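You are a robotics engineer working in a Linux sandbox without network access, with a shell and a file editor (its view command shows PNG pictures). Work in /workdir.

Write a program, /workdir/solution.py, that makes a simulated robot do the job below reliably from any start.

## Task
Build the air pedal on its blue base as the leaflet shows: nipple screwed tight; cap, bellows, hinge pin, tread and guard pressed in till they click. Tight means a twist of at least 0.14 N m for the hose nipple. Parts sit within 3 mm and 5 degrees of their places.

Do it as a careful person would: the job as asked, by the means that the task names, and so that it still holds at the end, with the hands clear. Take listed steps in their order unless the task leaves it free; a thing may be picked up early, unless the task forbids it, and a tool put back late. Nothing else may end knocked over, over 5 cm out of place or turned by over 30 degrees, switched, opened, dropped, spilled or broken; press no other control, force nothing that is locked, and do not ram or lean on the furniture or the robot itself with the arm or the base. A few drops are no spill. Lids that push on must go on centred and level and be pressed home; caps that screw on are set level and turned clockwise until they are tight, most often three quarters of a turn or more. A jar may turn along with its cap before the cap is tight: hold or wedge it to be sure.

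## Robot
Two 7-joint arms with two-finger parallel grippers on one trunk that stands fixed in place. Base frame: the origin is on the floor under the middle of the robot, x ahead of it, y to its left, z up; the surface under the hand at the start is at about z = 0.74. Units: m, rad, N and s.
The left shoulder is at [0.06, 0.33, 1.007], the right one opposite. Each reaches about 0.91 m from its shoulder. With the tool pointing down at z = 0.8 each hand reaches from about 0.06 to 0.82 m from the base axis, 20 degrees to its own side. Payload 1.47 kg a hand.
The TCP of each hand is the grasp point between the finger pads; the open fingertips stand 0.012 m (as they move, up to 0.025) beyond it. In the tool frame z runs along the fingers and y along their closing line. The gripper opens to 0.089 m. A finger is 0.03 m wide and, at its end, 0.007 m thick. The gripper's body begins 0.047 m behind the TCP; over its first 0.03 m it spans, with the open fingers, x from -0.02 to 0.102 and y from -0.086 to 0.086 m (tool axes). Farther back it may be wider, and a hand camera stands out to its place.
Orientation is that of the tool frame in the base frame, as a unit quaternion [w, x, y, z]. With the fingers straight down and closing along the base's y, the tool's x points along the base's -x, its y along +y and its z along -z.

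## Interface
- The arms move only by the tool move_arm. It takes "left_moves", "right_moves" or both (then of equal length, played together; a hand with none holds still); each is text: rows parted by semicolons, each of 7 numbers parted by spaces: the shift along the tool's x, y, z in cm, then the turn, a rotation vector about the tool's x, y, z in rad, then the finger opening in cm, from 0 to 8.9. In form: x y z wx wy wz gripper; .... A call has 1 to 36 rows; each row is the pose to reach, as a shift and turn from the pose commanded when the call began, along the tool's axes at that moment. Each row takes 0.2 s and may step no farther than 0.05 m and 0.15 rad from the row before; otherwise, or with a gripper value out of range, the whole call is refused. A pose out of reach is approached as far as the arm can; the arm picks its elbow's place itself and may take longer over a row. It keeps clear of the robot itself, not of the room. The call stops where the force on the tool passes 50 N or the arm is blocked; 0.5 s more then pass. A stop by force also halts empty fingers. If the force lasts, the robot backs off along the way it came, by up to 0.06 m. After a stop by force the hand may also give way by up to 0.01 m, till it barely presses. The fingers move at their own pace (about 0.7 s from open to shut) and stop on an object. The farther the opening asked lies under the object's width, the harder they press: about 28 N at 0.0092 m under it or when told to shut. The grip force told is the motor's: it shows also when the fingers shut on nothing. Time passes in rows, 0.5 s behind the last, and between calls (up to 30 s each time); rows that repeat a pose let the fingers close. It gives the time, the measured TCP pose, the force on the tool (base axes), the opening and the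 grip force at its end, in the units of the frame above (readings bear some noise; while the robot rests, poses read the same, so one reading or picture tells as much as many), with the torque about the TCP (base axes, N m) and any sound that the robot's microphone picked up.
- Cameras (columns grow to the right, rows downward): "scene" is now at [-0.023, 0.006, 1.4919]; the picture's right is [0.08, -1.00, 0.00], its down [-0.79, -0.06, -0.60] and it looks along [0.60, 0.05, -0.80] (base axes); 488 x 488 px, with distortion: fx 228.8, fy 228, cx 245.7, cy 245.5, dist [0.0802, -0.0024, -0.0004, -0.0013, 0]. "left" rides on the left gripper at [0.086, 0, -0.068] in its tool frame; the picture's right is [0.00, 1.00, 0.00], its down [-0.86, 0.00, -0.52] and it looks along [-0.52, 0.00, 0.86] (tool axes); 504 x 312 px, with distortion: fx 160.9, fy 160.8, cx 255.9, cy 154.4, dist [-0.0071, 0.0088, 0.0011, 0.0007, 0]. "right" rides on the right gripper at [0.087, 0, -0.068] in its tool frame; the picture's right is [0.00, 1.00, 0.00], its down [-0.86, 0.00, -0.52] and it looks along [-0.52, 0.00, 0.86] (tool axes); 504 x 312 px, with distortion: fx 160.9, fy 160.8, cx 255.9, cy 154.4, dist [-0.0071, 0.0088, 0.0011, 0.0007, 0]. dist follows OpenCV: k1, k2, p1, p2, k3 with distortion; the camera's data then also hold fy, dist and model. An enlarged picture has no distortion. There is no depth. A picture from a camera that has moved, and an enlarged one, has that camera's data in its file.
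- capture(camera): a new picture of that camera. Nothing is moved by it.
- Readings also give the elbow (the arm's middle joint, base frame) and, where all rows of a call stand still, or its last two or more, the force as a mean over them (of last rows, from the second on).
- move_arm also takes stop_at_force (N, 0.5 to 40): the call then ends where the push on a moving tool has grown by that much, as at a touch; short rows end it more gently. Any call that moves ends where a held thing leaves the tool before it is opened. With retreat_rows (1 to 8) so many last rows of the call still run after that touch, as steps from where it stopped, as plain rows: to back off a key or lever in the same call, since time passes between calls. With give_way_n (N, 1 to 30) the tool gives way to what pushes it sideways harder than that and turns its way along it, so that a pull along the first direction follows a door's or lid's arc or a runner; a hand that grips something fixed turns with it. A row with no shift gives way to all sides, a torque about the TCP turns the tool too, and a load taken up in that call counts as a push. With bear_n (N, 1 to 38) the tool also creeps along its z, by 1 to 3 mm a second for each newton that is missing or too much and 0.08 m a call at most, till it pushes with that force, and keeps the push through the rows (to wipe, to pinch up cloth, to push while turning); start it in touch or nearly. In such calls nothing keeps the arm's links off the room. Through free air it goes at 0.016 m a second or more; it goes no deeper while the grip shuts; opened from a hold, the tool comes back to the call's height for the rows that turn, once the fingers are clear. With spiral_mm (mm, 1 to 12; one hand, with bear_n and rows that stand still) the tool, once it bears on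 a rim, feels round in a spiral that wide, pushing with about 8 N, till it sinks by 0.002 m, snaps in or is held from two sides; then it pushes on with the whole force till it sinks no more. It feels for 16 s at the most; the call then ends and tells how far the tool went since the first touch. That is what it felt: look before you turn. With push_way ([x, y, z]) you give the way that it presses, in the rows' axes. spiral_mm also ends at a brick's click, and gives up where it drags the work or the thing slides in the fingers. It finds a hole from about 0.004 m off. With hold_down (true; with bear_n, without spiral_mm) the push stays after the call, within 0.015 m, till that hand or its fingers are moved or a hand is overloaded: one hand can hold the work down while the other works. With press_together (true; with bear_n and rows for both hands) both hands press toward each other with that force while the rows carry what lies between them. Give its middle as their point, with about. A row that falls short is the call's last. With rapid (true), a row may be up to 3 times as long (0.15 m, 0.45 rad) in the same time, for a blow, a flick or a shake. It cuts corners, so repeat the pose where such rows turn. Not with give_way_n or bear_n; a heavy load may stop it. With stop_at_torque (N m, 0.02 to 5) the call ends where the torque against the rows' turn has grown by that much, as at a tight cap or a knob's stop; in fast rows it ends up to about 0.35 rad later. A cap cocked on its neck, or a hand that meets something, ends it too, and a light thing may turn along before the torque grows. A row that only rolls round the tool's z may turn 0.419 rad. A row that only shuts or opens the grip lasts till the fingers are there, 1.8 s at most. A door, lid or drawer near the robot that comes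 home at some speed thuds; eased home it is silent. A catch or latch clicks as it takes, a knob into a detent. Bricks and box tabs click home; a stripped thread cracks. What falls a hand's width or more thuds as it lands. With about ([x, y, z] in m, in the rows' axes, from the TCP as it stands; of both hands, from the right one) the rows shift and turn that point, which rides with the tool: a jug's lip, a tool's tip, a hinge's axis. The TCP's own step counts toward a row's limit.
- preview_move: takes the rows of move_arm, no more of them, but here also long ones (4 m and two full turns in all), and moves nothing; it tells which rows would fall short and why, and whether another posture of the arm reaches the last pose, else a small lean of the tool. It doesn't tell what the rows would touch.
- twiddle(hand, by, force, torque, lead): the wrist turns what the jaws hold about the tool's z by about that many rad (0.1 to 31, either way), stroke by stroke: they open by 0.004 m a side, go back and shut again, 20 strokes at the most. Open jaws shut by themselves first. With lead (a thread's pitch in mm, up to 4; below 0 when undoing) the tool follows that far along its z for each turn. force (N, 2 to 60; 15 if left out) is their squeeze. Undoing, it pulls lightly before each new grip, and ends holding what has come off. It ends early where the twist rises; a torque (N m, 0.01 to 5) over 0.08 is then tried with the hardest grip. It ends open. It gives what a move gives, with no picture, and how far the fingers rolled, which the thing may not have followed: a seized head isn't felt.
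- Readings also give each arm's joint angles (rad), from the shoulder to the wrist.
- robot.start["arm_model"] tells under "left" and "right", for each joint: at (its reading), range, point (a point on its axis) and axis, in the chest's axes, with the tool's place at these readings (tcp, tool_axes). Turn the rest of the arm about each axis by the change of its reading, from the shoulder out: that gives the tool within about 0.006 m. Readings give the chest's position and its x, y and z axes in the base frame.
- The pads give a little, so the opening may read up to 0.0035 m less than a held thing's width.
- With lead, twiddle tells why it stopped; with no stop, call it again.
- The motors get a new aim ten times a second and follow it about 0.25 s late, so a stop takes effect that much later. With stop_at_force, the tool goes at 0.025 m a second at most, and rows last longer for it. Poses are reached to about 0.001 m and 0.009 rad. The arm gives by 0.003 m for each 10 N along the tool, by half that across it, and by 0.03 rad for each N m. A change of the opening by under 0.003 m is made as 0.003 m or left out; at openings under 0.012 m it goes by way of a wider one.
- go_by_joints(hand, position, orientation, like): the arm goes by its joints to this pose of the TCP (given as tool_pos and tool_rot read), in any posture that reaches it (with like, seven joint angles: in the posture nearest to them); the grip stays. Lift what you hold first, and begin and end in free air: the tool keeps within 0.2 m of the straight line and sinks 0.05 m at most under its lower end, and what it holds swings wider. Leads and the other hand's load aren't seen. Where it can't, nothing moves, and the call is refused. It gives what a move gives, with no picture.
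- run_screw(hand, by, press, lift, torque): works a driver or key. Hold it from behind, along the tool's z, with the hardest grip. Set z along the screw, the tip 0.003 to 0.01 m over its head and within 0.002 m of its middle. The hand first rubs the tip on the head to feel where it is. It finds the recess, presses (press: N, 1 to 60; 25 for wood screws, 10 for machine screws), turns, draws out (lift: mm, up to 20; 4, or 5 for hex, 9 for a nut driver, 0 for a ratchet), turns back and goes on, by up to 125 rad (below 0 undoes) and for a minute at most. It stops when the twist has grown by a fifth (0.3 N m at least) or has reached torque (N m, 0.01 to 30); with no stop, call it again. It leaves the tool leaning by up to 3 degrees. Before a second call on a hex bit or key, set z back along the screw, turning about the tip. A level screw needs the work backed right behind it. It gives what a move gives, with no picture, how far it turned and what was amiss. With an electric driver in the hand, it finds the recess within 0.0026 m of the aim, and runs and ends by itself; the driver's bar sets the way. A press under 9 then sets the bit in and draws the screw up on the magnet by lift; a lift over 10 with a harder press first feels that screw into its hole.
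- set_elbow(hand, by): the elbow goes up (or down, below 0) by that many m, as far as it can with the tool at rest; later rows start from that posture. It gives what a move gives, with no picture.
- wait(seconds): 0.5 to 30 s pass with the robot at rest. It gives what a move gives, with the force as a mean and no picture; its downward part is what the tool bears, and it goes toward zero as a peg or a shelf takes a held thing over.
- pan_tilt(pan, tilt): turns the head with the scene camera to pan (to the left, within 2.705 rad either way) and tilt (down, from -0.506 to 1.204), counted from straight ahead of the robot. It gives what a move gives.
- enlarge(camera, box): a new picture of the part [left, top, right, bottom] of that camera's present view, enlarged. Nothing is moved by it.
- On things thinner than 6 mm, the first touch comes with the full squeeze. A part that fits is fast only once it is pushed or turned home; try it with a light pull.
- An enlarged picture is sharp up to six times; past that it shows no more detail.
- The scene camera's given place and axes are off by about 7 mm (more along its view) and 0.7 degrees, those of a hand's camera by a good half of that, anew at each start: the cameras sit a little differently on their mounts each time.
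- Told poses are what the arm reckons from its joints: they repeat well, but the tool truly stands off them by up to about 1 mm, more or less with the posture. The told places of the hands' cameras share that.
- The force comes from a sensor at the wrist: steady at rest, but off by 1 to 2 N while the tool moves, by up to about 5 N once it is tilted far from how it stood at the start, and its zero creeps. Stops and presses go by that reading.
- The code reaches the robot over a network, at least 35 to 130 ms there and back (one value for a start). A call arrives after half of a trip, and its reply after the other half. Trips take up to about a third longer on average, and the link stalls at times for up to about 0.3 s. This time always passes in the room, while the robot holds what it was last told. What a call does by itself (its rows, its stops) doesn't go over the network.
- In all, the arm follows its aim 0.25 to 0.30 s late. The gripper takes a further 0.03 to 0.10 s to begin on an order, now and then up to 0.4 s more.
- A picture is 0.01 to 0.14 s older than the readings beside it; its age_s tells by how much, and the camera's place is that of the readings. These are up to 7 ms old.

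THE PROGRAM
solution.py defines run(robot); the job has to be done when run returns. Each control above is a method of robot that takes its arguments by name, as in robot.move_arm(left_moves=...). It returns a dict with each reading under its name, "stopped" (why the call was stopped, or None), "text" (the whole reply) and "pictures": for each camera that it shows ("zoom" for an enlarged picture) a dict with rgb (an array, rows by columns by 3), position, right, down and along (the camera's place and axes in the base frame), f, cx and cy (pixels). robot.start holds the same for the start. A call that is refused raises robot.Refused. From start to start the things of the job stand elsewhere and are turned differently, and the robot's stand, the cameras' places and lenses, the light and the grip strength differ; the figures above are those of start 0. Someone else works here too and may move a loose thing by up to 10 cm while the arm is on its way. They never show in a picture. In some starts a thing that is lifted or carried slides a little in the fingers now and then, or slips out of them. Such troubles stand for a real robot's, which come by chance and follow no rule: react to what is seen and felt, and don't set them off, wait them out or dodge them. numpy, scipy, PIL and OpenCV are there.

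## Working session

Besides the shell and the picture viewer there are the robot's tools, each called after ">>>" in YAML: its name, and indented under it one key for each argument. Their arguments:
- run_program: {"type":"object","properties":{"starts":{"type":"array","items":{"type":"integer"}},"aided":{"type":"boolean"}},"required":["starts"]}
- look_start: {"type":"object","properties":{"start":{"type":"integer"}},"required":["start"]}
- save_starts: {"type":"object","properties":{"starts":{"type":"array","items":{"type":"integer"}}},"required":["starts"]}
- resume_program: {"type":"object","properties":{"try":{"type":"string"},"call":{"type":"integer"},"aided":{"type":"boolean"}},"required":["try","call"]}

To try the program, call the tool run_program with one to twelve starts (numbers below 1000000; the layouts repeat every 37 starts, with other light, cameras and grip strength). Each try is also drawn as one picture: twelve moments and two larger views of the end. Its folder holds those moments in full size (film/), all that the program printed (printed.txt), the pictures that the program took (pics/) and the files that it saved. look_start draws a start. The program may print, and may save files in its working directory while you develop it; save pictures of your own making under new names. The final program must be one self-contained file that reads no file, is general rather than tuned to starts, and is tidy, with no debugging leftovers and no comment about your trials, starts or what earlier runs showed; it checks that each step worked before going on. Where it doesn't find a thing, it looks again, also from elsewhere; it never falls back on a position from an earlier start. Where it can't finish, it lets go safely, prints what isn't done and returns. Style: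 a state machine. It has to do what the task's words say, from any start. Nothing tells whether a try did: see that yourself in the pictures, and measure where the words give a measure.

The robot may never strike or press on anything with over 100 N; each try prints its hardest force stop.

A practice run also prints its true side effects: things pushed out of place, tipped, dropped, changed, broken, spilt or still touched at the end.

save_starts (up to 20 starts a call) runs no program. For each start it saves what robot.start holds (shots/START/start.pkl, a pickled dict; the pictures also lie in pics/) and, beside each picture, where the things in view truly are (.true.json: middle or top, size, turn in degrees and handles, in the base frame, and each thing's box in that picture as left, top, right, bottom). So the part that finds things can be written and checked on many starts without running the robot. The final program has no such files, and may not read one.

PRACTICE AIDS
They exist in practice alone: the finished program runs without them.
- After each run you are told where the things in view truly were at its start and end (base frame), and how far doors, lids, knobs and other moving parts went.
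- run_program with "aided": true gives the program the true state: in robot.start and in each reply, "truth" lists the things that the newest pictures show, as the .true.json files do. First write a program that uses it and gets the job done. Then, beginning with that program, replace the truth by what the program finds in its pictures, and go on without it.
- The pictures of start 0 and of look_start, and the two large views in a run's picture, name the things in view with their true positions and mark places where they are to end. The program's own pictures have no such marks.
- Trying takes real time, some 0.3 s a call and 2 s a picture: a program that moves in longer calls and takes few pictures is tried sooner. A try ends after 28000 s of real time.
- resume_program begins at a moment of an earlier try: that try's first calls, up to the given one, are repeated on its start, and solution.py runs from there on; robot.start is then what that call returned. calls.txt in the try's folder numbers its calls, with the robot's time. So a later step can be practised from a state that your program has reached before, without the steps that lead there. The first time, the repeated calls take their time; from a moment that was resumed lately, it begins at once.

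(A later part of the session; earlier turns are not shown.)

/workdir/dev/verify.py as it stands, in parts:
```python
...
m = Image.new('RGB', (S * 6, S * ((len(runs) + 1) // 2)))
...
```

View /tmp/m.png

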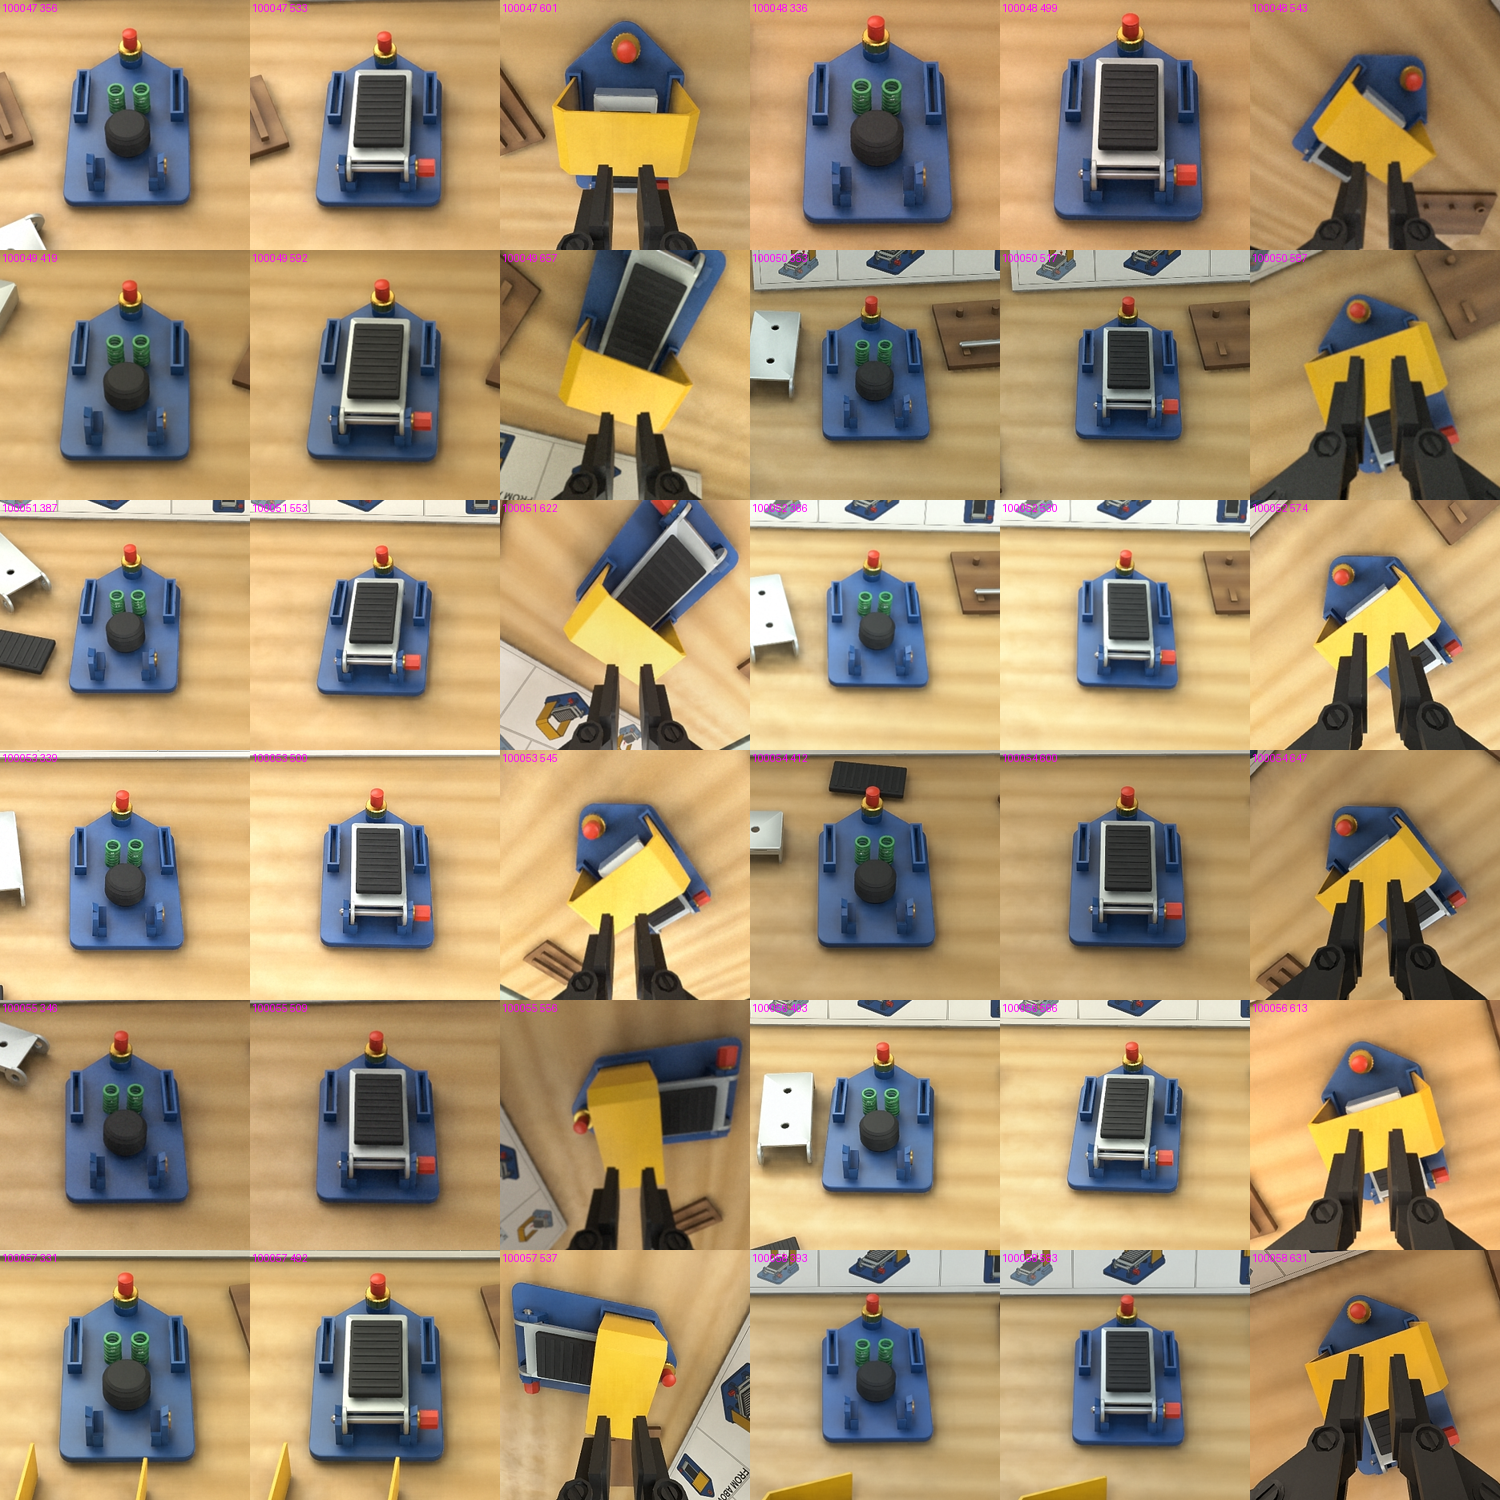

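>>> run_program:
  starts: [100059,100060,100061,100062,100063,100064,100065,100066,100067,100068,100069,100070]

```text
start 100059: the program ran to its end; ended at 732 s after 541 calls; force stops 0; side effects: none; picture: runs/055_start100059/film.png
truly, at the start (base frame, m): return spring middle [0.784, -0.098, 0.755], turned 162.0 degrees; return spring middle [0.502, -0.142, 0.755], turned -51.0 degrees; pedal treadle middle [0.705, 0.203, 0.753], turned -4.0 degrees; hose nipple middle [0.59, -0.211, 0.752], turned -72.0 degrees; dust cap middle [0.557, -0.048, 0.747], turned 39.0 degrees; air bellows middle [0.477, -0.071, 0.755], turned -121.0 degrees; hinge pin middle [0.675, -0.154, 0.757], turned -79.0 degrees; ribbed tread middle [0.467, 0.268, 0.746], turned -122.0 degrees; toe guard middle [0.739, 0.354, 0.765], turned -116.0 degrees; tread rest middle [0.59, 0.285, 0.748], turned -90.0 degrees; pedal parts board middle [0.705, -0.165, 0.75], turned -90.0 degrees
truly, at the end (base frame, m): return spring middle [0.659, 0.063, 0.766], turned 38.0 degrees; pedal treadle middle [0.622, 0.052, 0.772], turned -91.0 degrees; hose nipple middle [0.724, 0.05, 0.772], turned -158.0 degrees; dust cap middle [0.724, 0.05, 0.785], turned -114.0 degrees; air bellows middle [0.616, 0.052, 0.766], turned -77.0 degrees; hinge pin middle [0.571, 0.045, 0.772], turned -26.0 degrees; ribbed tread middle [0.628, 0.052, 0.787], turned -91.0 degrees; toe guard middle [0.671, 0.051, 0.799], turned 89.0 degrees; belt pulley middle [0.453, 0.555, 0.749], turned -90.0 degrees; carbon brush middle [0.52, 0.591, 0.756], turned -95.0 degrees; cooling fan middle [0.455, 0.65, 0.746], turned -90.0 degrees; green spade terminal middle [0.559, -0.536, 0.743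], turned -180.0 degrees; shaft cap middle [0.582, 0.514, 0.756], turned -90.0 degrees; bearing board middle [0.55, 0.595, 0.75], turned -90.0 degrees; shaft collar middle [0.582, 0.568, 0.756], turned -90.0 degrees; carbon brush middle [0.52, 0.664, 0.756], turned -85.0 degrees
fitted: the nipple
fitted: the cap
fitted: the bellows
fitted: the spring
fitted: the spring
fitted: the treadle
fitted: the pin
fitted: the tread
fitted: the guard
The air pedal is built.

start 100060: the program ran to its end; ended at 964 s after 684 calls; force stops 0; side effects: none; picture: runs/055_start100060/film.png
truly, at the start (base frame, m): return spring middle [0.464, -0.318, 0.755], turned -120.0 degrees; return spring middle [0.522, -0.213, 0.755], turned 57.0 degrees; pedal treadle middle [0.706, 0.124, 0.753], turned -108.0 degrees; hose nipple middle [0.746, -0.201, 0.752], turned 148.0 degrees; dust cap middle [0.729, -0.097, 0.747], turned 113.0 degrees; air bellows middle [0.412, 0.005, 0.755], turned 150.0 degrees; hinge pin middle [0.644, -0.231, 0.757], turned -78.0 degrees; ribbed tread middle [0.512, 0.216, 0.759], turned -156.0 degrees; toe guard middle [0.733, 0.254, 0.765], turned -100.0 degrees; pedal parts board middle [0.674, -0.243, 0.75], turned -92.0 degrees; green motor wire middle [0.626, -0.509, 0.748]; black motor wire middle [0.648, -0.525, 0.75]; white motor wire middle [0.669, -0.54, 0.753]; tread rest middle [0.547, 0.221, 0.748], turned -74.0 degrees; bench motor cord middle [0.801, -0.409, 0.753]; green spade terminal middle [0.559, -0.586, 0.743], turned -180.0 degrees
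truly, at the end (base frame, m): return spring middle [0.657, -0.012, 0.766], turned -16.0 degrees; return spring middle [0.657, 0.014, 0.766], turned 145.0 degrees; pedal treadle middle [0.62, 0.003, 0.772], turned -92.0 degrees; hose nipple middle [0.722, -0.001, 0.772], turned -101.0 degrees; dust cap middle [0.722, -0.001, 0.785], turned -60.0 degrees; air bellows middle [0.614, 0.003, 0.766], turned -101.0 degrees; hinge pin middle [0.569, -0.002, 0.772], turned -4.0 degrees; ribbed tread middle [0.627, 0.002, 0.787], turned -92.0 degrees; toe guard middle [0.669, 0.001, 0.799], turned 88.0 degrees; belt pulley middle [0.453, 0.505, 0.749], turned -90.0 degrees; cooling fan middle [0.455, 0.6, 0.746], turned -90.0 degrees; carbon brush middle [0.52, 0.541, 0.756], turned -95.0 degrees; carbon brush middle [0.52, 0.614, 0.756], turned -85.0 degrees; bearing board middle [0.55, 0.545, 0.75], turned -90.0 degrees; shaft cap middle [0.582, 0.464, 0.756], turned -90.0 degrees; shaft collar middle [0.582, 0.518, 0.756], turned -90.0 degrees
fitted: the nipple
fitted: the cap
fitted: the bellows
fitted: the spring
TAKE: the spring has slipped out
TAKE: the spring is not where it was
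fitted: the spring
TAKE: the treadle has slipped out
fitted: the treadle
fitted: the pin
fitted: the tread
fitted: the guard
The air pedal is built.

start 100061: the program ran to its end; ended at 688 s after 530 calls; force stops 0; side effects: none; picture: runs/055_start100061/film.png
truly, at the start (base frame, m): return spring middle [0.561, -0.158, 0.755], turned -107.0 degrees; return spring middle [0.627, -0.39, 0.755], turned -101.0 degrees; pedal treadle middle [0.623, 0.082, 0.753], turned -78.0 degrees; hose nipple middle [0.459, -0.336, 0.752], turned -120.0 degrees; dust cap middle [0.391, -0.083, 0.747], turned 11.0 degrees; air bellows middle [0.739, -0.092, 0.755], turned -15.0 degrees; hinge pin middle [0.658, -0.244, 0.757], turned -100.0 degrees; ribbed tread middle [0.435, 0.223, 0.746], turned 17.0 degrees; toe guard middle [0.76, 0.245, 0.765], turned -53.0 degrees; tread rest middle [0.54, 0.185, 0.748], turned -90.0 degrees; pedal base middle [0.594, -0.05, 0.763], turned -90.0 degrees; pedal parts board middle [0.682, -0.265, 0.75], turned -111.0 degrees; shaft cap middle [0.532, 0.414, 0.756], turned -90.0 degrees; motor armature middle [0.66, 0.43, 0.854], turned -90.0 degrees
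truly, at the end (base frame, m): return spring middle [0.608, -0.036, 0.766], turned -18.0 degrees; return spring middle [0.608, -0.061, 0.766], turned -35.0 degrees; pedal treadle middle [0.571, -0.048, 0.772], turned -91.0 degrees; hose nipple middle [0.673, -0.05, 0.772], turned -152.0 degrees; dust cap middle [0.673, -0.05, 0.785], turned 83.0 degrees; air bellows middle [0.565, -0.047, 0.766], turned 97.0 degrees; hinge pin middle [0.52, -0.053, 0.772], turned -179.0 degrees; ribbed tread middle [0.577, -0.048, 0.787], turned -91.0 degrees; toe guard middle [0.62, -0.048, 0.799], turned 89.0 degrees; belt pulley middle [0.403, 0.455, 0.749], turned -90.0 degrees; cooling fan middle [0.405, 0.55, 0.746], turned -90.0 degrees; carbon brush middle [0.47, 0.491, 0.756], turned -95.0 degrees; carbon brush middle [0.47, 0.564, 0.756], turned -85.0 degrees; bearing board middle [0.5, 0.495, 0.75], turned -90.0 degrees; shaft collar middle [0.532, 0.468, 0.756], turned -90.0 degrees; ball bearing middle [0.532, 0.522, 0.759], turned -90.0 degrees
fitted: the nipple
fitted: the cap
fitted: the bellows
fitted: the spring
fitted: the spring
fitted: the treadle
fitted: the pin
fitted: the tread
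fitted: the guard
The air pedal is built.

start 100062: the program ran to its end; ended at 708 s after 564 calls; force stops 0; side effects: none; picture: runs/055_start100062/film.png
truly, at the start (base frame, m): return spring middle [0.4, -0.007, 0.755], turned -152.0 degrees; return spring middle [0.457, -0.033, 0.755], turned 133.0 degrees; pedal treadle middle [0.636, 0.09, 0.753], turned -81.0 degrees; hose nipple middle [0.639, -0.418, 0.752], turned -73.0 degrees; dust cap middle [0.707, -0.155, 0.747], turned 40.0 degrees; air bellows middle [0.438, -0.25, 0.755], turned -20.0 degrees; hinge pin middle [0.577, -0.22, 0.757], turned -84.0 degrees; ribbed tread middle [0.381, 0.227, 0.746], turned 127.0 degrees; toe guard middle [0.708, 0.236, 0.765], turned -92.0 degrees; tread rest middle [0.54, 0.185, 0.748], turned -90.0 degrees; pedal parts board middle [0.606, -0.233, 0.75], turned -95.0 degrees; shaft cap middle [0.532, 0.414, 0.756], turned -90.0 degrees; motor armature middle [0.66, 0.43, 0.854], turned -90.0 degrees; belt pulley middle [0.403, 0.455, 0.749], turned -90.0 degrees; pedal base middle [0.594, -0.05, 0.763], turned -90.0 degrees; shaft collar middle [0.532, 0.468, 0.756], turned -90.0 degrees
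truly, at the end (base frame, m): return spring middle [0.608, -0.035, 0.766], turned 117.0 degrees; return spring middle [0.607, -0.06, 0.766], turned 109.0 degrees; pedal treadle middle [0.571, -0.046, 0.772], turned -92.0 degrees; hose nipple middle [0.673, -0.049, 0.772], turned -169.0 degrees; dust cap middle [0.673, -0.049, 0.785], turned -93.0 degrees; air bellows middle [0.565, -0.046, 0.766], turned 70.0 degrees; hinge pin middle [0.52, -0.052, 0.772], turned -14.0 degrees; ribbed tread middle [0.577, -0.046, 0.787], turned -92.0 degrees; toe guard middle [0.62, -0.048, 0.799], turned 88.0 degrees; belt pulley middle [0.403, 0.455, 0.749], turned -90.0 degrees; cooling fan middle [0.405, 0.55, 0.746], turned -90.0 degrees; carbon brush middle [0.47, 0.491, 0.756], turned -95.0 degrees; carbon brush middle [0.47, 0.564, 0.756], turned -85.0 degrees; bearing board middle [0.5, 0.495, 0.75], turned -90.0 degrees; shaft collar middle [0.532, 0.468, 0.756], turned -90.0 degrees; ball bearing middle [0.532, 0.522, 0.759], turned -90.0 degrees
fitted: the nipple
fitted: the cap
fitted: the bellows
fitted: the spring
fitted: the spring
fitted: the treadle
fitted: the pin
fitted: the tread
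fitted: the guard
The air pedal is built.

start 100063: the program ran to its end; ended at 805 s after 568 calls; force stops 0; side effects: none; picture: runs/055_start100063/film.png
truly, at the start (base frame, m): return spring middle [0.75, -0.1, 0.755], turned 87.0 degrees; return spring middle [0.443, -0.13, 0.755], turned -91.0 degrees; pedal treadle middle [0.674, 0.117, 0.753], turned 140.0 degrees; hose nipple middle [0.725, 0.004, 0.752], turned 85.0 degrees; dust cap middle [0.504, -0.267, 0.747], turned -163.0 degrees; air bellows middle [0.51, 0.099, 0.755], turned 31.0 degrees; hinge pin middle [0.639, -0.302, 0.757], turned -56.0 degrees; ribbed tread middle [0.356, 0.144, 0.746], turned 130.0 degrees; toe guard middle [0.706, 0.288, 0.765], turned 179.0 degrees; tread rest middle [0.54, 0.185, 0.748], turned -90.0 degrees; pedal base middle [0.594, -0.05, 0.763], turned -90.0 degrees; shaft cap middle [0.532, 0.414, 0.756], turned -90.0 degrees; motor armature middle [0.66, 0.43, 0.854], turned -90.0 degrees; belt pulley middle [0.403, 0.455, 0.749], turned -90.0 degrees; pedal parts board middle [0.671, -0.3, 0.75], turned -67.0 degrees; shaft collar middle [0.532, 0.468, 0.756], turned -90.0 degrees
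truly, at the end (base frame, m): return spring middle [0.608, -0.036, 0.766], turned 178.0 degrees; pedal treadle middle [0.571, -0.047, 0.772], turned -92.0 degrees; hose nipple middle [0.673, -0.05, 0.772], turned 132.0 degrees; dust cap middle [0.673, -0.05, 0.786], turned 78.0 degrees; air bellows middle [0.565, -0.047, 0.766], turned -82.0 degrees; hinge pin middle [0.519, -0.053, 0.772], turned 180.0 degrees; ribbed tread middle [0.577, -0.047, 0.787], turned -92.0 degrees; toe guard middle [0.62, -0.048, 0.799], turned 88.0 degrees; belt pulley middle [0.403, 0.455, 0.749], turned -90.0 degrees; cooling fan middle [0.405, 0.55, 0.746], turned -90.0 degrees; carbon brush middle [0.47, 0.491, 0.756], turned -95.0 degrees; carbon brush middle [0.47, 0.564, 0.756], turned -85.0 degrees; bearing board middle [0.5, 0.495, 0.75], turned -90.0 degrees; shaft collar middle [0.532, 0.468, 0.756], turned -90.0 degrees; ball bearing middle [0.532, 0.522, 0.759], turned -90.0 degrees; shaft cap middle [0.532, 0.414, 0.756], turned -90.0 degrees
fitted: the nipple
fitted: the cap
fitted: the bellows
fitted: the spring
fitted: the spring
fitted: the treadle
fitted: the pin
fitted: the tread
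fitted: the guard
The air pedal is built.

start 100064: the program ran to its end; ended at 873 s after 608 calls; force stops 0; side effects: none; picture: runs/055_start100064/film.png
truly, at the start (base frame, m): return spring middle [0.567, -0.138, 0.755], turned -32.0 degrees; return spring middle [0.704, 0.159, 0.755], turned 21.0 degrees; pedal treadle middle [0.467, 0.159, 0.753], turned 32.0 degrees; hose nipple middle [0.773, -0.179, 0.752], turned -130.0 degrees; dust cap middle [0.782, 0.024, 0.747], turned -150.0 degrees; air bellows middle [0.785, 0.11, 0.755], turned 89.0 degrees; hinge pin middle [0.66, -0.151, 0.757], turned -67.0 degrees; ribbed tread middle [0.718, 0.359, 0.746], turned -71.0 degrees; toe guard middle [0.75, 0.242, 0.765], turned 82.0 degrees; tread rest middle [0.59, 0.285, 0.748], turned -90.0 degrees; pedal base middle [0.644, 0.05, 0.763], turned -90.0 degrees; pedal parts board middle [0.692, -0.155, 0.75], turned -78.0 degrees
truly, at the end (base frame, m): return spring middle [0.658, 0.065, 0.766], turned 56.0 degrees; return spring middle [0.658, 0.039, 0.766], turned -139.0 degrees; pedal treadle middle [0.621, 0.054, 0.772], turned -92.0 degrees; hose nipple middle [0.723, 0.05, 0.772], turned -125.0 degrees; dust cap middle [0.723, 0.05, 0.785], turned -148.0 degrees; air bellows middle [0.615, 0.053, 0.766], turned 85.0 degrees; hinge pin middle [0.57, 0.047, 0.772], turned 179.0 degrees; ribbed tread middle [0.628, 0.053, 0.787], turned -92.0 degrees; toe guard middle [0.67, 0.052, 0.799], turned 88.0 degrees; belt pulley middle [0.453, 0.555, 0.749], turned -90.0 degrees; carbon brush middle [0.52, 0.591, 0.756], turned -95.0 degrees; cooling fan middle [0.455, 0.65, 0.746], turned -90.0 degrees; green spade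 terminal middle [0.559, -0.536, 0.743], turned -180.0 degrees; shaft cap middle [0.582, 0.514, 0.756], turned -90.0 degrees; bearing board middle [0.55, 0.595, 0.75], turned -90.0 degrees; shaft collar middle [0.582, 0.568, 0.756], turned -90.0 degrees
fitted: the nipple
fitted: the cap
fitted: the bellows
fitted: the spring
fitted: the spring
fitted: the treadle
fitted: the pin
fitted: the tread
PUT_DOWN: the left arm was stopped: stopped (left hand): the held thing left the tool; the commanded pose is now the measured one
fitted: the guard
The air pedal is built.

start 100065: the program ran to its end; ended at 723 s after 523 calls; force stops 0; side effects: none; picture: runs/055_start100065/film.png
truly, at the start (base frame, m): return spring middle [0.475, -0.091, 0.755], turned 62.0 degrees; return spring middle [0.582, -0.068, 0.755], turned 112.0 degrees; pedal treadle middle [0.661, 0.204, 0.753], turned 26.0 degrees; hose nipple middle [0.608, -0.305, 0.752], turned -98.0 degrees; dust cap middle [0.686, -0.066, 0.747], turned -85.0 degrees; air bellows middle [0.491, 0.161, 0.755], turned -75.0 degrees; hinge pin middle [0.659, -0.161, 0.757], turned -81.0 degrees; ribbed tread middle [0.438, 0.277, 0.757], turned 136.0 degrees; toe guard middle [0.698, 0.368, 0.765], turned -174.0 degrees; tread rest middle [0.484, 0.272, 0.748], turned -68.0 degrees; pedal base middle [0.594, 0.05, 0.763], turned -90.0 degrees; pedal parts board middle [0.689, -0.172, 0.75], turned -91.0 degrees; shaft cap middle [0.532, 0.514, 0.756], turned -90.0 degrees; belt pulley middle [0.403, 0.555, 0.749], turned -90.0 degrees; motor armature middle [0.66, 0.53, 0.854], turned -90.0 degrees
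truly, at the end (base frame, m): return spring middle [0.609, 0.064, 0.766], turned 150.0 degrees; return spring middle [0.608, 0.039, 0.766], turned 88.0 degrees; pedal treadle middle [0.571, 0.052, 0.772], turned -92.0 degrees; hose nipple middle [0.673, 0.05, 0.772], turned -137.0 degrees; dust cap middle [0.673, 0.049, 0.786], turned 132.0 degrees; air bellows middle [0.565, 0.053, 0.766], turned -144.0 degrees; hinge pin middle [0.52, 0.047, 0.772], turned -5.0 degrees; ribbed tread middle [0.577, 0.052, 0.787], turned 88.0 degrees; toe guard middle [0.62, 0.051, 0.799], turned 89.0 degrees; belt pulley middle [0.403, 0.555, 0.749], turned -90.0 degrees; carbon brush middle [0.47, 0.591, 0.756], turned -95.0 degrees; shaft cap middle [0.532, 0.514, 0.756], turned -90.0 degrees; green spade terminal middle [0.509, -0.536, 0.743], turned -180.0 degrees; cooling fan middle [0.405, 0.65, 0.746], turned -90.0 degrees; bearing board middle [0.5, 0.595, 0.75], turned -90.0 degrees; shaft collar middle [0.532, 0.568, 0.756], turned -90.0 degrees
fitted: the nipple
fitted: the cap
fitted: the bellows
fitted: the spring
fitted: the spring
fitted: the treadle
fitted: the pin
fitted: the tread
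fitted: the guard
The air pedal is built.

start 100066: the program ran to its end; ended at 852 s after 608 calls; force stops 0; side effects: none; picture: runs/055_start100066/film.png
truly, at the start (base frame, m): return spring middle [0.721, -0.274, 0.755], turned 12.0 degrees; return spring middle [0.599, -0.149, 0.755], turned 62.0 degrees; pedal treadle middle [0.728, 0.171, 0.753], turned -81.0 degrees; hose nipple middle [0.84, 0.095, 0.752], turned 83.0 degrees; dust cap middle [0.593, -0.231, 0.747], turned -151.0 degrees; air bellows middle [0.512, 0.039, 0.755], turned 179.0 degrees; hinge pin middle [0.755, -0.131, 0.757], turned -85.0 degrees; ribbed tread middle [0.668, 0.345, 0.755], turned 112.0 degrees; toe guard middle [0.513, 0.188, 0.765], turned -69.0 degrees; pedal base middle [0.694, 0.05, 0.763], turned -90.0 degrees; tread rest middle [0.716, 0.329, 0.748], turned -73.0 degrees
truly, at the end (base frame, m): return spring middle [0.707, 0.04, 0.766], turned -14.0 degrees; return spring middle [0.708, 0.065, 0.766], turned 147.0 degrees; pedal treadle middle [0.67, 0.055, 0.772], turned -93.0 degrees; hose nipple middle [0.772, 0.049, 0.772], turned -150.0 degrees; dust cap middle [0.772, 0.049, 0.786], turned 115.0 degrees; air bellows middle [0.664, 0.055, 0.766], turned -26.0 degrees; hinge pin middle [0.619, 0.05, 0.772], turned -176.0 degrees; ribbed tread middle [0.676, 0.055, 0.787], turned 87.0 degrees; toe guard middle [0.719, 0.052, 0.799], turned 87.0 degrees; belt pulley middle [0.503, 0.555, 0.749], turned -90.0 degrees; cooling fan middle [0.505, 0.65, 0.746], turned -90.0 degrees; carbon brush middle [0.57, 0.591, 0.756], turned -95.0 degrees; green spade terminal middle [0.609, -0.536, 0.743], turned -180.0 degrees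; shaft cap middle [0.632, 0.514, 0.756], turned -90.0 degrees; bearing board middle [0.6, 0.595, 0.75], turned -90.0 degrees; carbon brush middle [0.57, 0.664, 0.756], turned -85.0 degrees
fitted: the nipple
TAKE: the cap has been moved
fitted: the cap
fitted: the bellows
fitted: the spring
fitted: the spring
fitted: the treadle
fitted: the pin
fitted: the tread
fitted: the guard
The air pedal is built.

start 100067: the program ran to its end; ended at 681 s after 515 calls; force stops 0; side effects: none; picture: runs/055_start100067/film.png
truly, at the start (base frame, m): return spring middle [0.563, -0.267, 0.755], turned -18.0 degrees; return spring middle [0.595, -0.086, 0.755], turned -80.0 degrees; pedal treadle middle [0.632, 0.181, 0.753], turned -102.0 degrees; hose nipple middle [0.52, -0.002, 0.752], turned 95.0 degrees; dust cap middle [0.458, -0.045, 0.747], turned -49.0 degrees; air bellows middle [0.424, 0.114, 0.755], turned -93.0 degrees; hinge pin middle [0.662, -0.143, 0.757], turned -67.0 degrees; ribbed tread middle [0.672, 0.351, 0.746], turned 49.0 degrees; toe guard middle [0.824, 0.326, 0.765], turned -20.0 degrees; tread rest middle [0.59, 0.285, 0.748], turned -90.0 degrees; pedal parts board middle [0.694, -0.148, 0.75], turned -78.0 degrees; pedal base middle [0.644, 0.05, 0.763], turned -90.0 degrees; green motor wire middle [0.626, -0.459, 0.748]
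truly, at the end (base frame, m): return spring middle [0.659, 0.04, 0.766], turned -42.0 degrees; return spring middle [0.659, 0.065, 0.766], turned 7.0 degrees; pedal treadle middle [0.621, 0.054, 0.772], turned -92.0 degrees; hose nipple middle [0.723, 0.051, 0.772], turned 127.0 degrees; dust cap middle [0.723, 0.051, 0.785], turned -135.0 degrees; air bellows middle [0.615, 0.054, 0.766], turned 175.0 degrees; hinge pin middle [0.571, 0.048, 0.772], turned 178.0 degrees; ribbed tread middle [0.628, 0.054, 0.788], turned 89.0 degrees; toe guard middle [0.67, 0.053, 0.799], turned 88.0 degrees; belt pulley middle [0.453, 0.555, 0.749], turned -90.0 degrees; carbon brush middle [0.52, 0.591, 0.756], turned -95.0 degrees; cooling fan middle [0.455, 0.65, 0.746], turned -90.0 degrees; green spade terminal middle [0.559, -0.536, 0.743], turned -180.0 degrees; shaft cap middle [0.582, 0.514, 0.756], turned -90.0 degrees; bearing board middle [0.55, 0.595, 0.75], turned -90.0 degrees; shaft collar middle [0.582, 0.568, 0.756], turned -90.0 degrees
fitted: the nipple
fitted: the cap
fitted: the bellows
fitted: the spring
fitted: the spring
fitted: the treadle
fitted: the pin
fitted: the tread
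fitted: the guard
The air pedal is built.

start 100068: the program ran to its end; ended at 751 s after 560 calls; force stops 0; side effects: none; picture: runs/055_start100068/film.png
truly, at the start (base frame, m): return spring middle [0.437, -0.137, 0.755], turned 110.0 degrees; return spring middle [0.5, -0.086, 0.755], turned -81.0 degrees; pedal treadle middle [0.732, 0.248, 0.753], turned -97.0 degrees; hose nipple middle [0.616, -0.003, 0.752], turned -68.0 degrees; dust cap middle [0.668, 0.004, 0.747], turned 173.0 degrees; air bellows middle [0.491, 0.081, 0.755], turned -156.0 degrees; hinge pin middle [0.73, -0.137, 0.757], turned -89.0 degrees; ribbed tread middle [0.487, 0.356, 0.746], turned 2.0 degrees; toe guard middle [0.794, 0.404, 0.765], turned -80.0 degrees; tread rest middle [0.64, 0.335, 0.748], turned -90.0 degrees
truly, at the end (base frame, m): return spring middle [0.708, 0.089, 0.766], turned 82.0 degrees; return spring middle [0.708, 0.114, 0.766], turned -172.0 degrees; pedal treadle middle [0.671, 0.102, 0.772], turned -91.0 degrees; hose nipple middle [0.773, 0.1, 0.772], turned 80.0 degrees; dust cap middle [0.773, 0.1, 0.785], turned 144.0 degrees; air bellows middle [0.665, 0.103, 0.766], turned -46.0 degrees; hinge pin middle [0.62, 0.097, 0.772], turned -162.0 degrees; ribbed tread middle [0.677, 0.102, 0.787], turned -91.0 degrees; toe guard middle [0.72, 0.102, 0.799], turned 89.0 degrees; belt pulley middle [0.503, 0.605, 0.749], turned -90.0 degrees; green spade terminal middle [0.609, -0.486, 0.743], turned -180.0 degrees; carbon brush middle [0.57, 0.641, 0.756], turned -95.0 degrees; cooling fan middle [0.505, 0.7, 0.746], turned -90.0 degrees; shaft cap middle [0.632, 0.564, 0.756], turned -90.0 degrees; black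 spade terminal middle [0.649, -0.486, 0.743], turned -180.0 degrees; bearing board middle [0.6, 0.645, 0.75], turned -90.0 degrees
TAKE: the nipple is not where it was
fitted: the nipple
fitted: the cap
fitted: the bellows
fitted: the spring
TAKE: the spring has slipped out
fitted: the spring
fitted: the treadle
fitted: the pin
fitted: the tread
fitted: the guard
The air pedal is built.

start 100069: the program ran to its end; ended at 714 s after 541 calls; force stops 0; side effects: none; picture: runs/055_start100069/film.png
truly, at the start (base frame, m): return spring middle [0.609, -0.197, 0.755], turned 58.0 degrees; return spring middle [0.537, -0.463, 0.755], turned -176.0 degrees; pedal treadle middle [0.635, 0.035, 0.753], turned -85.0 degrees; hose nipple middle [0.487, -0.402, 0.752], turned -12.0 degrees; dust cap middle [0.662, -0.465, 0.747], turned 22.0 degrees; air bellows middle [0.406, 0.063, 0.755], turned -153.0 degrees; hinge pin middle [0.59, -0.306, 0.757], turned -70.0 degrees; ribbed tread middle [0.801, 0.064, 0.746], turned 135.0 degrees; toe guard middle [0.658, 0.194, 0.788], turned -58.0 degrees; pedal parts board middle [0.621, -0.312, 0.75], turned -80.0 degrees; tread rest middle [0.54, 0.135, 0.748], turned -90.0 degrees; pedal base middle [0.594, -0.1, 0.763], turned -90.0 degrees; green motor wire middle [0.576, -0.609, 0.748]
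truly, at the end (base frame, m): return spring middle [0.608, -0.085, 0.766], turned 80.0 degrees; return spring middle [0.607, -0.11, 0.766], turned -65.0 degrees; pedal treadle middle [0.57, -0.097, 0.772], turned -91.0 degrees; hose nipple middle [0.672, -0.099, 0.772], turned -158.0 degrees; dust cap middle [0.672, -0.099, 0.785], turned -69.0 degrees; air bellows middle [0.564, -0.097, 0.766], turned -176.0 degrees; hinge pin middle [0.519, -0.103, 0.772], turned -5.0 degrees; ribbed tread middle [0.577, -0.097, 0.787], turned 89.0 degrees; toe guard middle [0.619, -0.098, 0.799], turned 89.0 degrees; cooling fan middle [0.405, 0.5, 0.746], turned -90.0 degrees; belt pulley middle [0.403, 0.405, 0.749], turned -90.0 degrees; carbon brush middle [0.47, 0.441, 0.756], turned -95.0 degrees; carbon brush middle [0.47, 0.514, 0.756], turned -85.0 degrees; bearing board middle [0.5, 0.445, 0.75], turned -90.0 degrees; ball bearing middle [0.532, 0.472, 0.759], turned -90.0 degrees; ball bearing middle [0.532, 0.526, 0.759], turned -90.0 degrees
fitted: the nipple
fitted: the cap
fitted: the bellows
fitted: the spring
fitted: the spring
fitted: the treadle
fitted: the pin
fitted: the tread
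fitted: the guard
The air pedal is built.

start 100070: the program ran to its end; ended at 698 s after 525 calls; force stops 0; side effects: none; picture: runs/055_start100070/film.png
truly, at the start (base frame, m): return spring middle [0.464, -0.128, 0.755], turned 39.0 degrees; return spring middle [0.718, -0.004, 0.755], turned -1.0 degrees; pedal treadle middle [0.675, 0.214, 0.753], turned -92.0 degrees; hose nipple middle [0.59, -0.295, 0.752], turned 74.0 degrees; dust cap middle [0.43, 0.116, 0.747], turned 94.0 degrees; air bellows middle [0.368, 0.127, 0.755], turned 54.0 degrees; hinge pin middle [0.638, -0.126, 0.757], turned -72.0 degrees; ribbed tread middle [0.4, 0.3, 0.746], turned 25.0 degrees; toe guard middle [0.747, 0.377, 0.765], turned -100.0 degrees; pedal parts board middle [0.669, -0.133, 0.75], turned -82.0 degrees; pedal base middle [0.594, 0.05, 0.763], turned -90.0 degrees; tread rest middle [0.54, 0.285, 0.748], turned -90.0 degrees; green motor wire middle [0.576, -0.459, 0.748]; black motor wire middle [0.598, -0.475, 0.75]; shaft cap middle [0.532, 0.514, 0.756], turned -90.0 degrees; bench motor cord middle [0.751, -0.359, 0.753]
truly, at the end (base frame, m): return spring middle [0.608, 0.064, 0.766], turned -53.0 degrees; pedal treadle middle [0.571, 0.053, 0.772], turned -91.0 degrees; hose nipple middle [0.673, 0.05, 0.772], turned 118.0 degrees; dust cap middle [0.673, 0.05, 0.785], turned -93.0 degrees; air bellows middle [0.565, 0.052, 0.766], turned 101.0 degrees; hinge pin middle [0.52, 0.046, 0.772], turned -5.0 degrees; ribbed tread middle [0.577, 0.053, 0.787], turned 89.0 degrees; toe guard middle [0.62, 0.051, 0.799], turned 89.0 degrees; belt pulley middle [0.403, 0.555, 0.749], turned -90.0 degrees; carbon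 brush middle [0.47, 0.591, 0.756], turned -95.0 degrees; shaft cap middle [0.532, 0.514, 0.756], turned -90.0 degrees; green spade terminal middle [0.509, -0.536, 0.743], turned -180.0 degrees; cooling fan middle [0.405, 0.65, 0.746], turned -90.0 degrees; shaft collar middle [0.532, 0.568, 0.756], turned -90.0 degrees; bearing board middle [0.5, 0.595, 0.75], turned -90.0 degrees; black spade terminal middle [0.549, -0.536, 0.743], turned -180.0 degrees
TAKE: the nipple is not where it was
fitted: the nipple
fitted: the cap
fitted: the bellows
fitted: the spring
fitted: the spring
fitted: the treadle
fitted: the pin
fitted: the tread
fitted: the guard
The air pedal is built.
```

```bash
cd /workdir; python3 dev/verify.py 055; cmp solution.py runs/055_start100070/solution.py && cmp solution.py runs/054_start100047/solution.py && echo same file; grep -H 'slipped\|left the tool' runs/05[45]_*/printed.txt | cut -c1-110; echo; grep -H 'has been moved\|not where' runs/05[45]_*/printed.txt | cut -c1-110; echo; grep -h -v 'fitted\|built\|slipped\|left the tool\|has been moved\|not where' runs/05[45]_*/printed.txt | head; tail -3 runs/055_start100064/calls.txt | cut -c1-200
python3 - <<'EOF'
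from PIL import Image
im=Image.open('/tmp/m.png'); im.resize((1200,1200)).save('/tmp/m.png')
EOF
```

```text
same file
runs/054_start100047/printed.txt:SEAT: the left arm was stopped: stopped (left hand): the held thing left the 
runs/054_start100056/printed.txt:TAKE: the spring has slipped out
runs/055_start100060/printed.txt:TAKE: the spring has slipped out
runs/055_start100060/printed.txt:TAKE: the treadle has slipped out
runs/055_start100064/printed.txt:PUT_DOWN: the left arm was stopped: stopped (left hand): the held thing left 
runs/055_start100068/printed.txt:TAKE: the spring has slipped out

runs/054_start100049/printed.txt:TAKE: the tread has been moved
runs/054_start100051/printed.txt:TAKE: the nipple is not where it was
runs/054_start100053/printed.txt:TAKE: the nipple is not where it was
runs/054_start100055/printed.txt:TAKE: the nipple has been moved
runs/054_start100058/printed.txt:TAKE: the bellows has been moved
runs/055_start100060/printed.txt:TAKE: the spring is not where it was
runs/055_start100066/printed.txt:TAKE: the cap has been moved
runs/055_start100068/printed.txt:TAKE: the nipple is not where it was
runs/055_start100070/printed.txt:TAKE: the nipple is not where it was

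606 868.4 s move_arm
607 870.0 s move_arm
608 872.7 s go_by_joints
```

View /tmp/m.png

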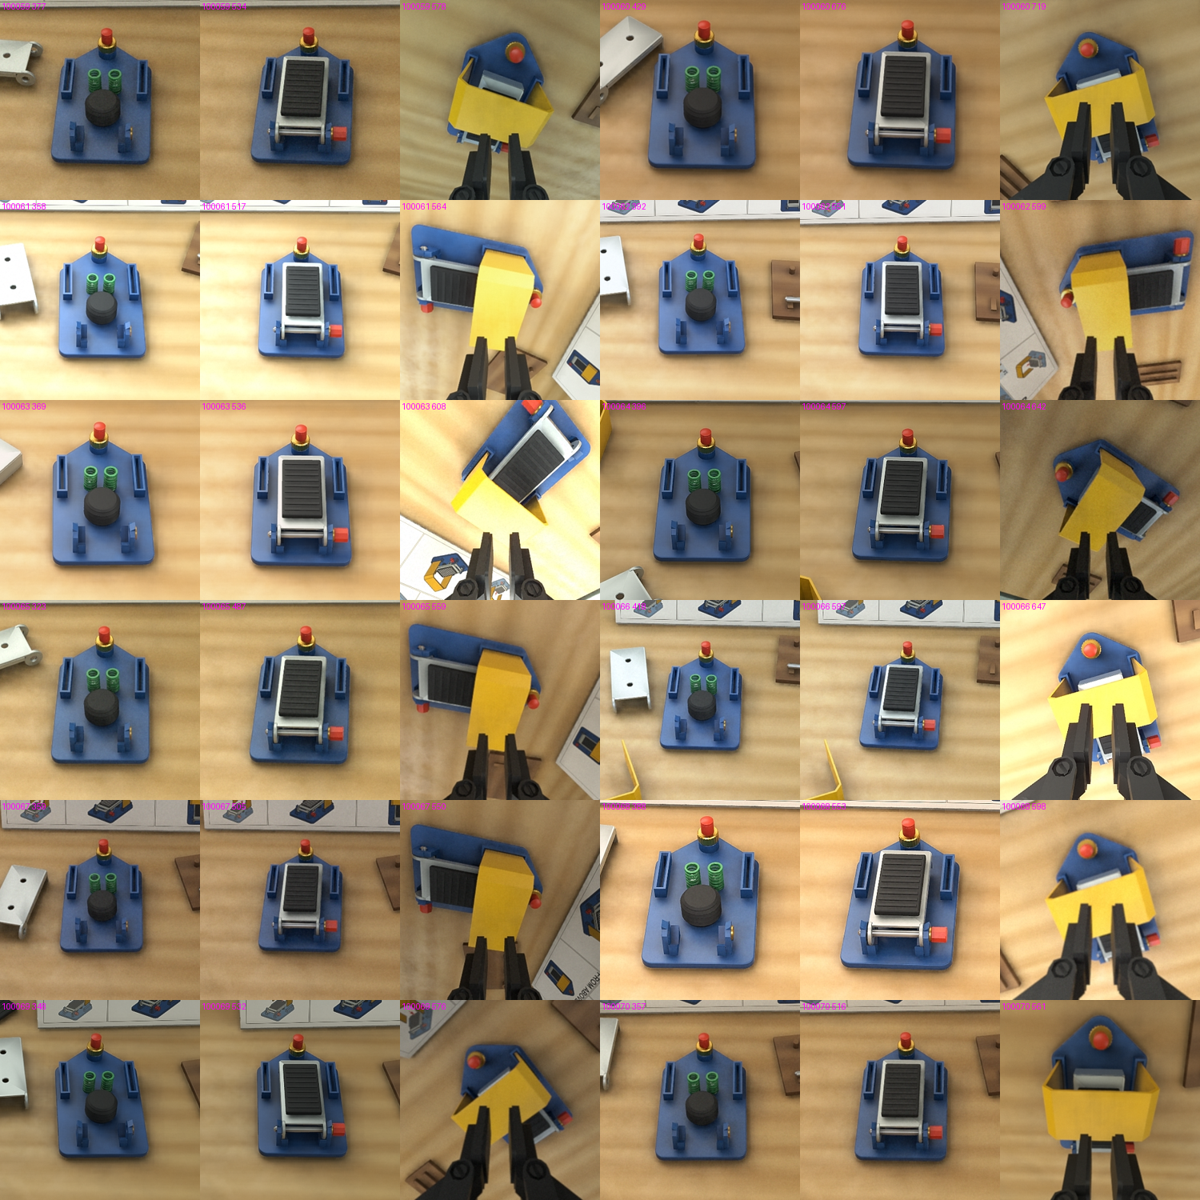

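View /workdir/runs/055_start100064/film.png

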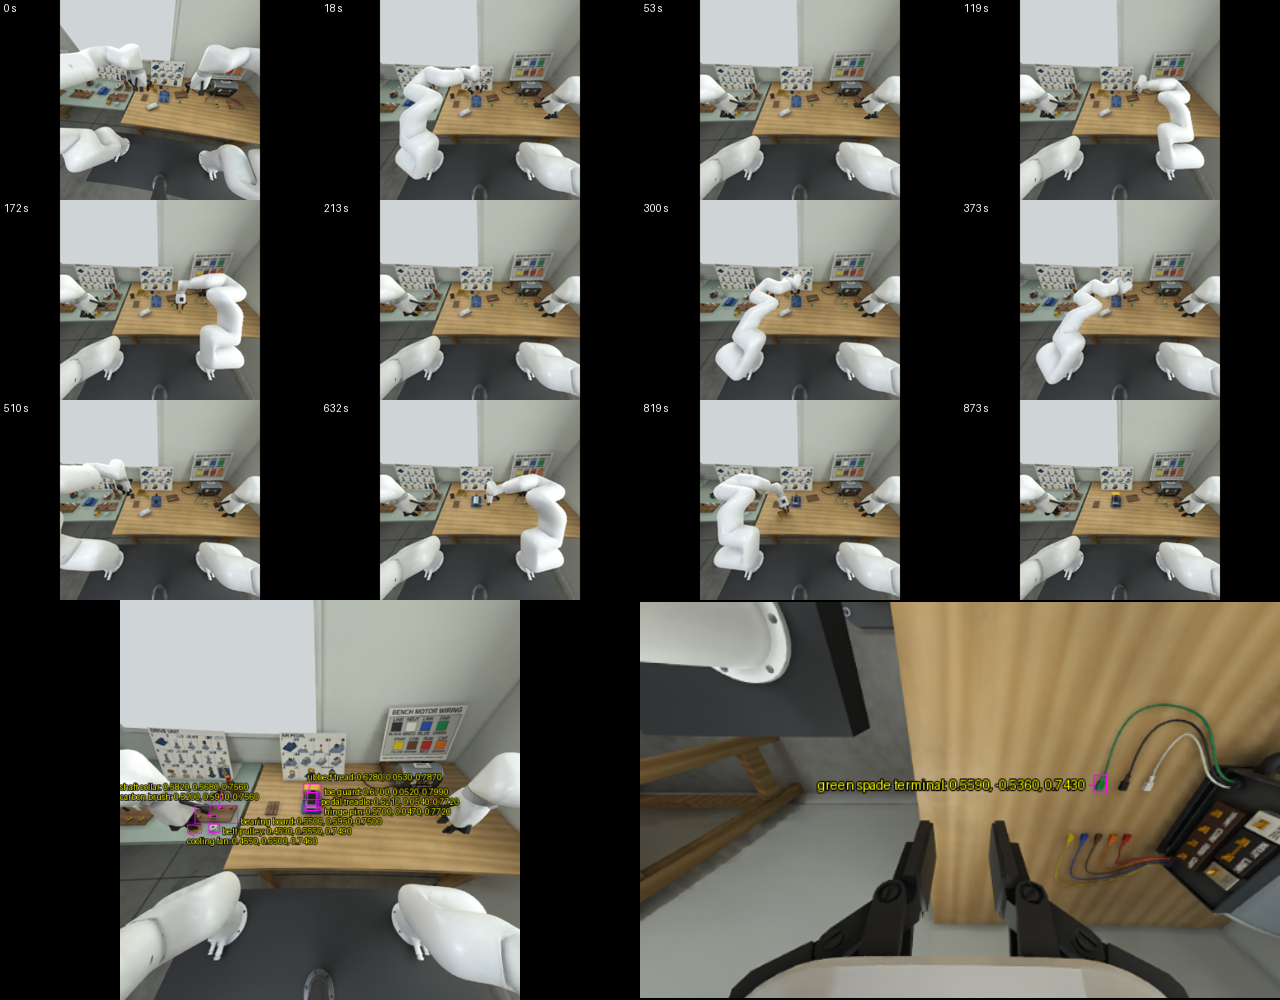

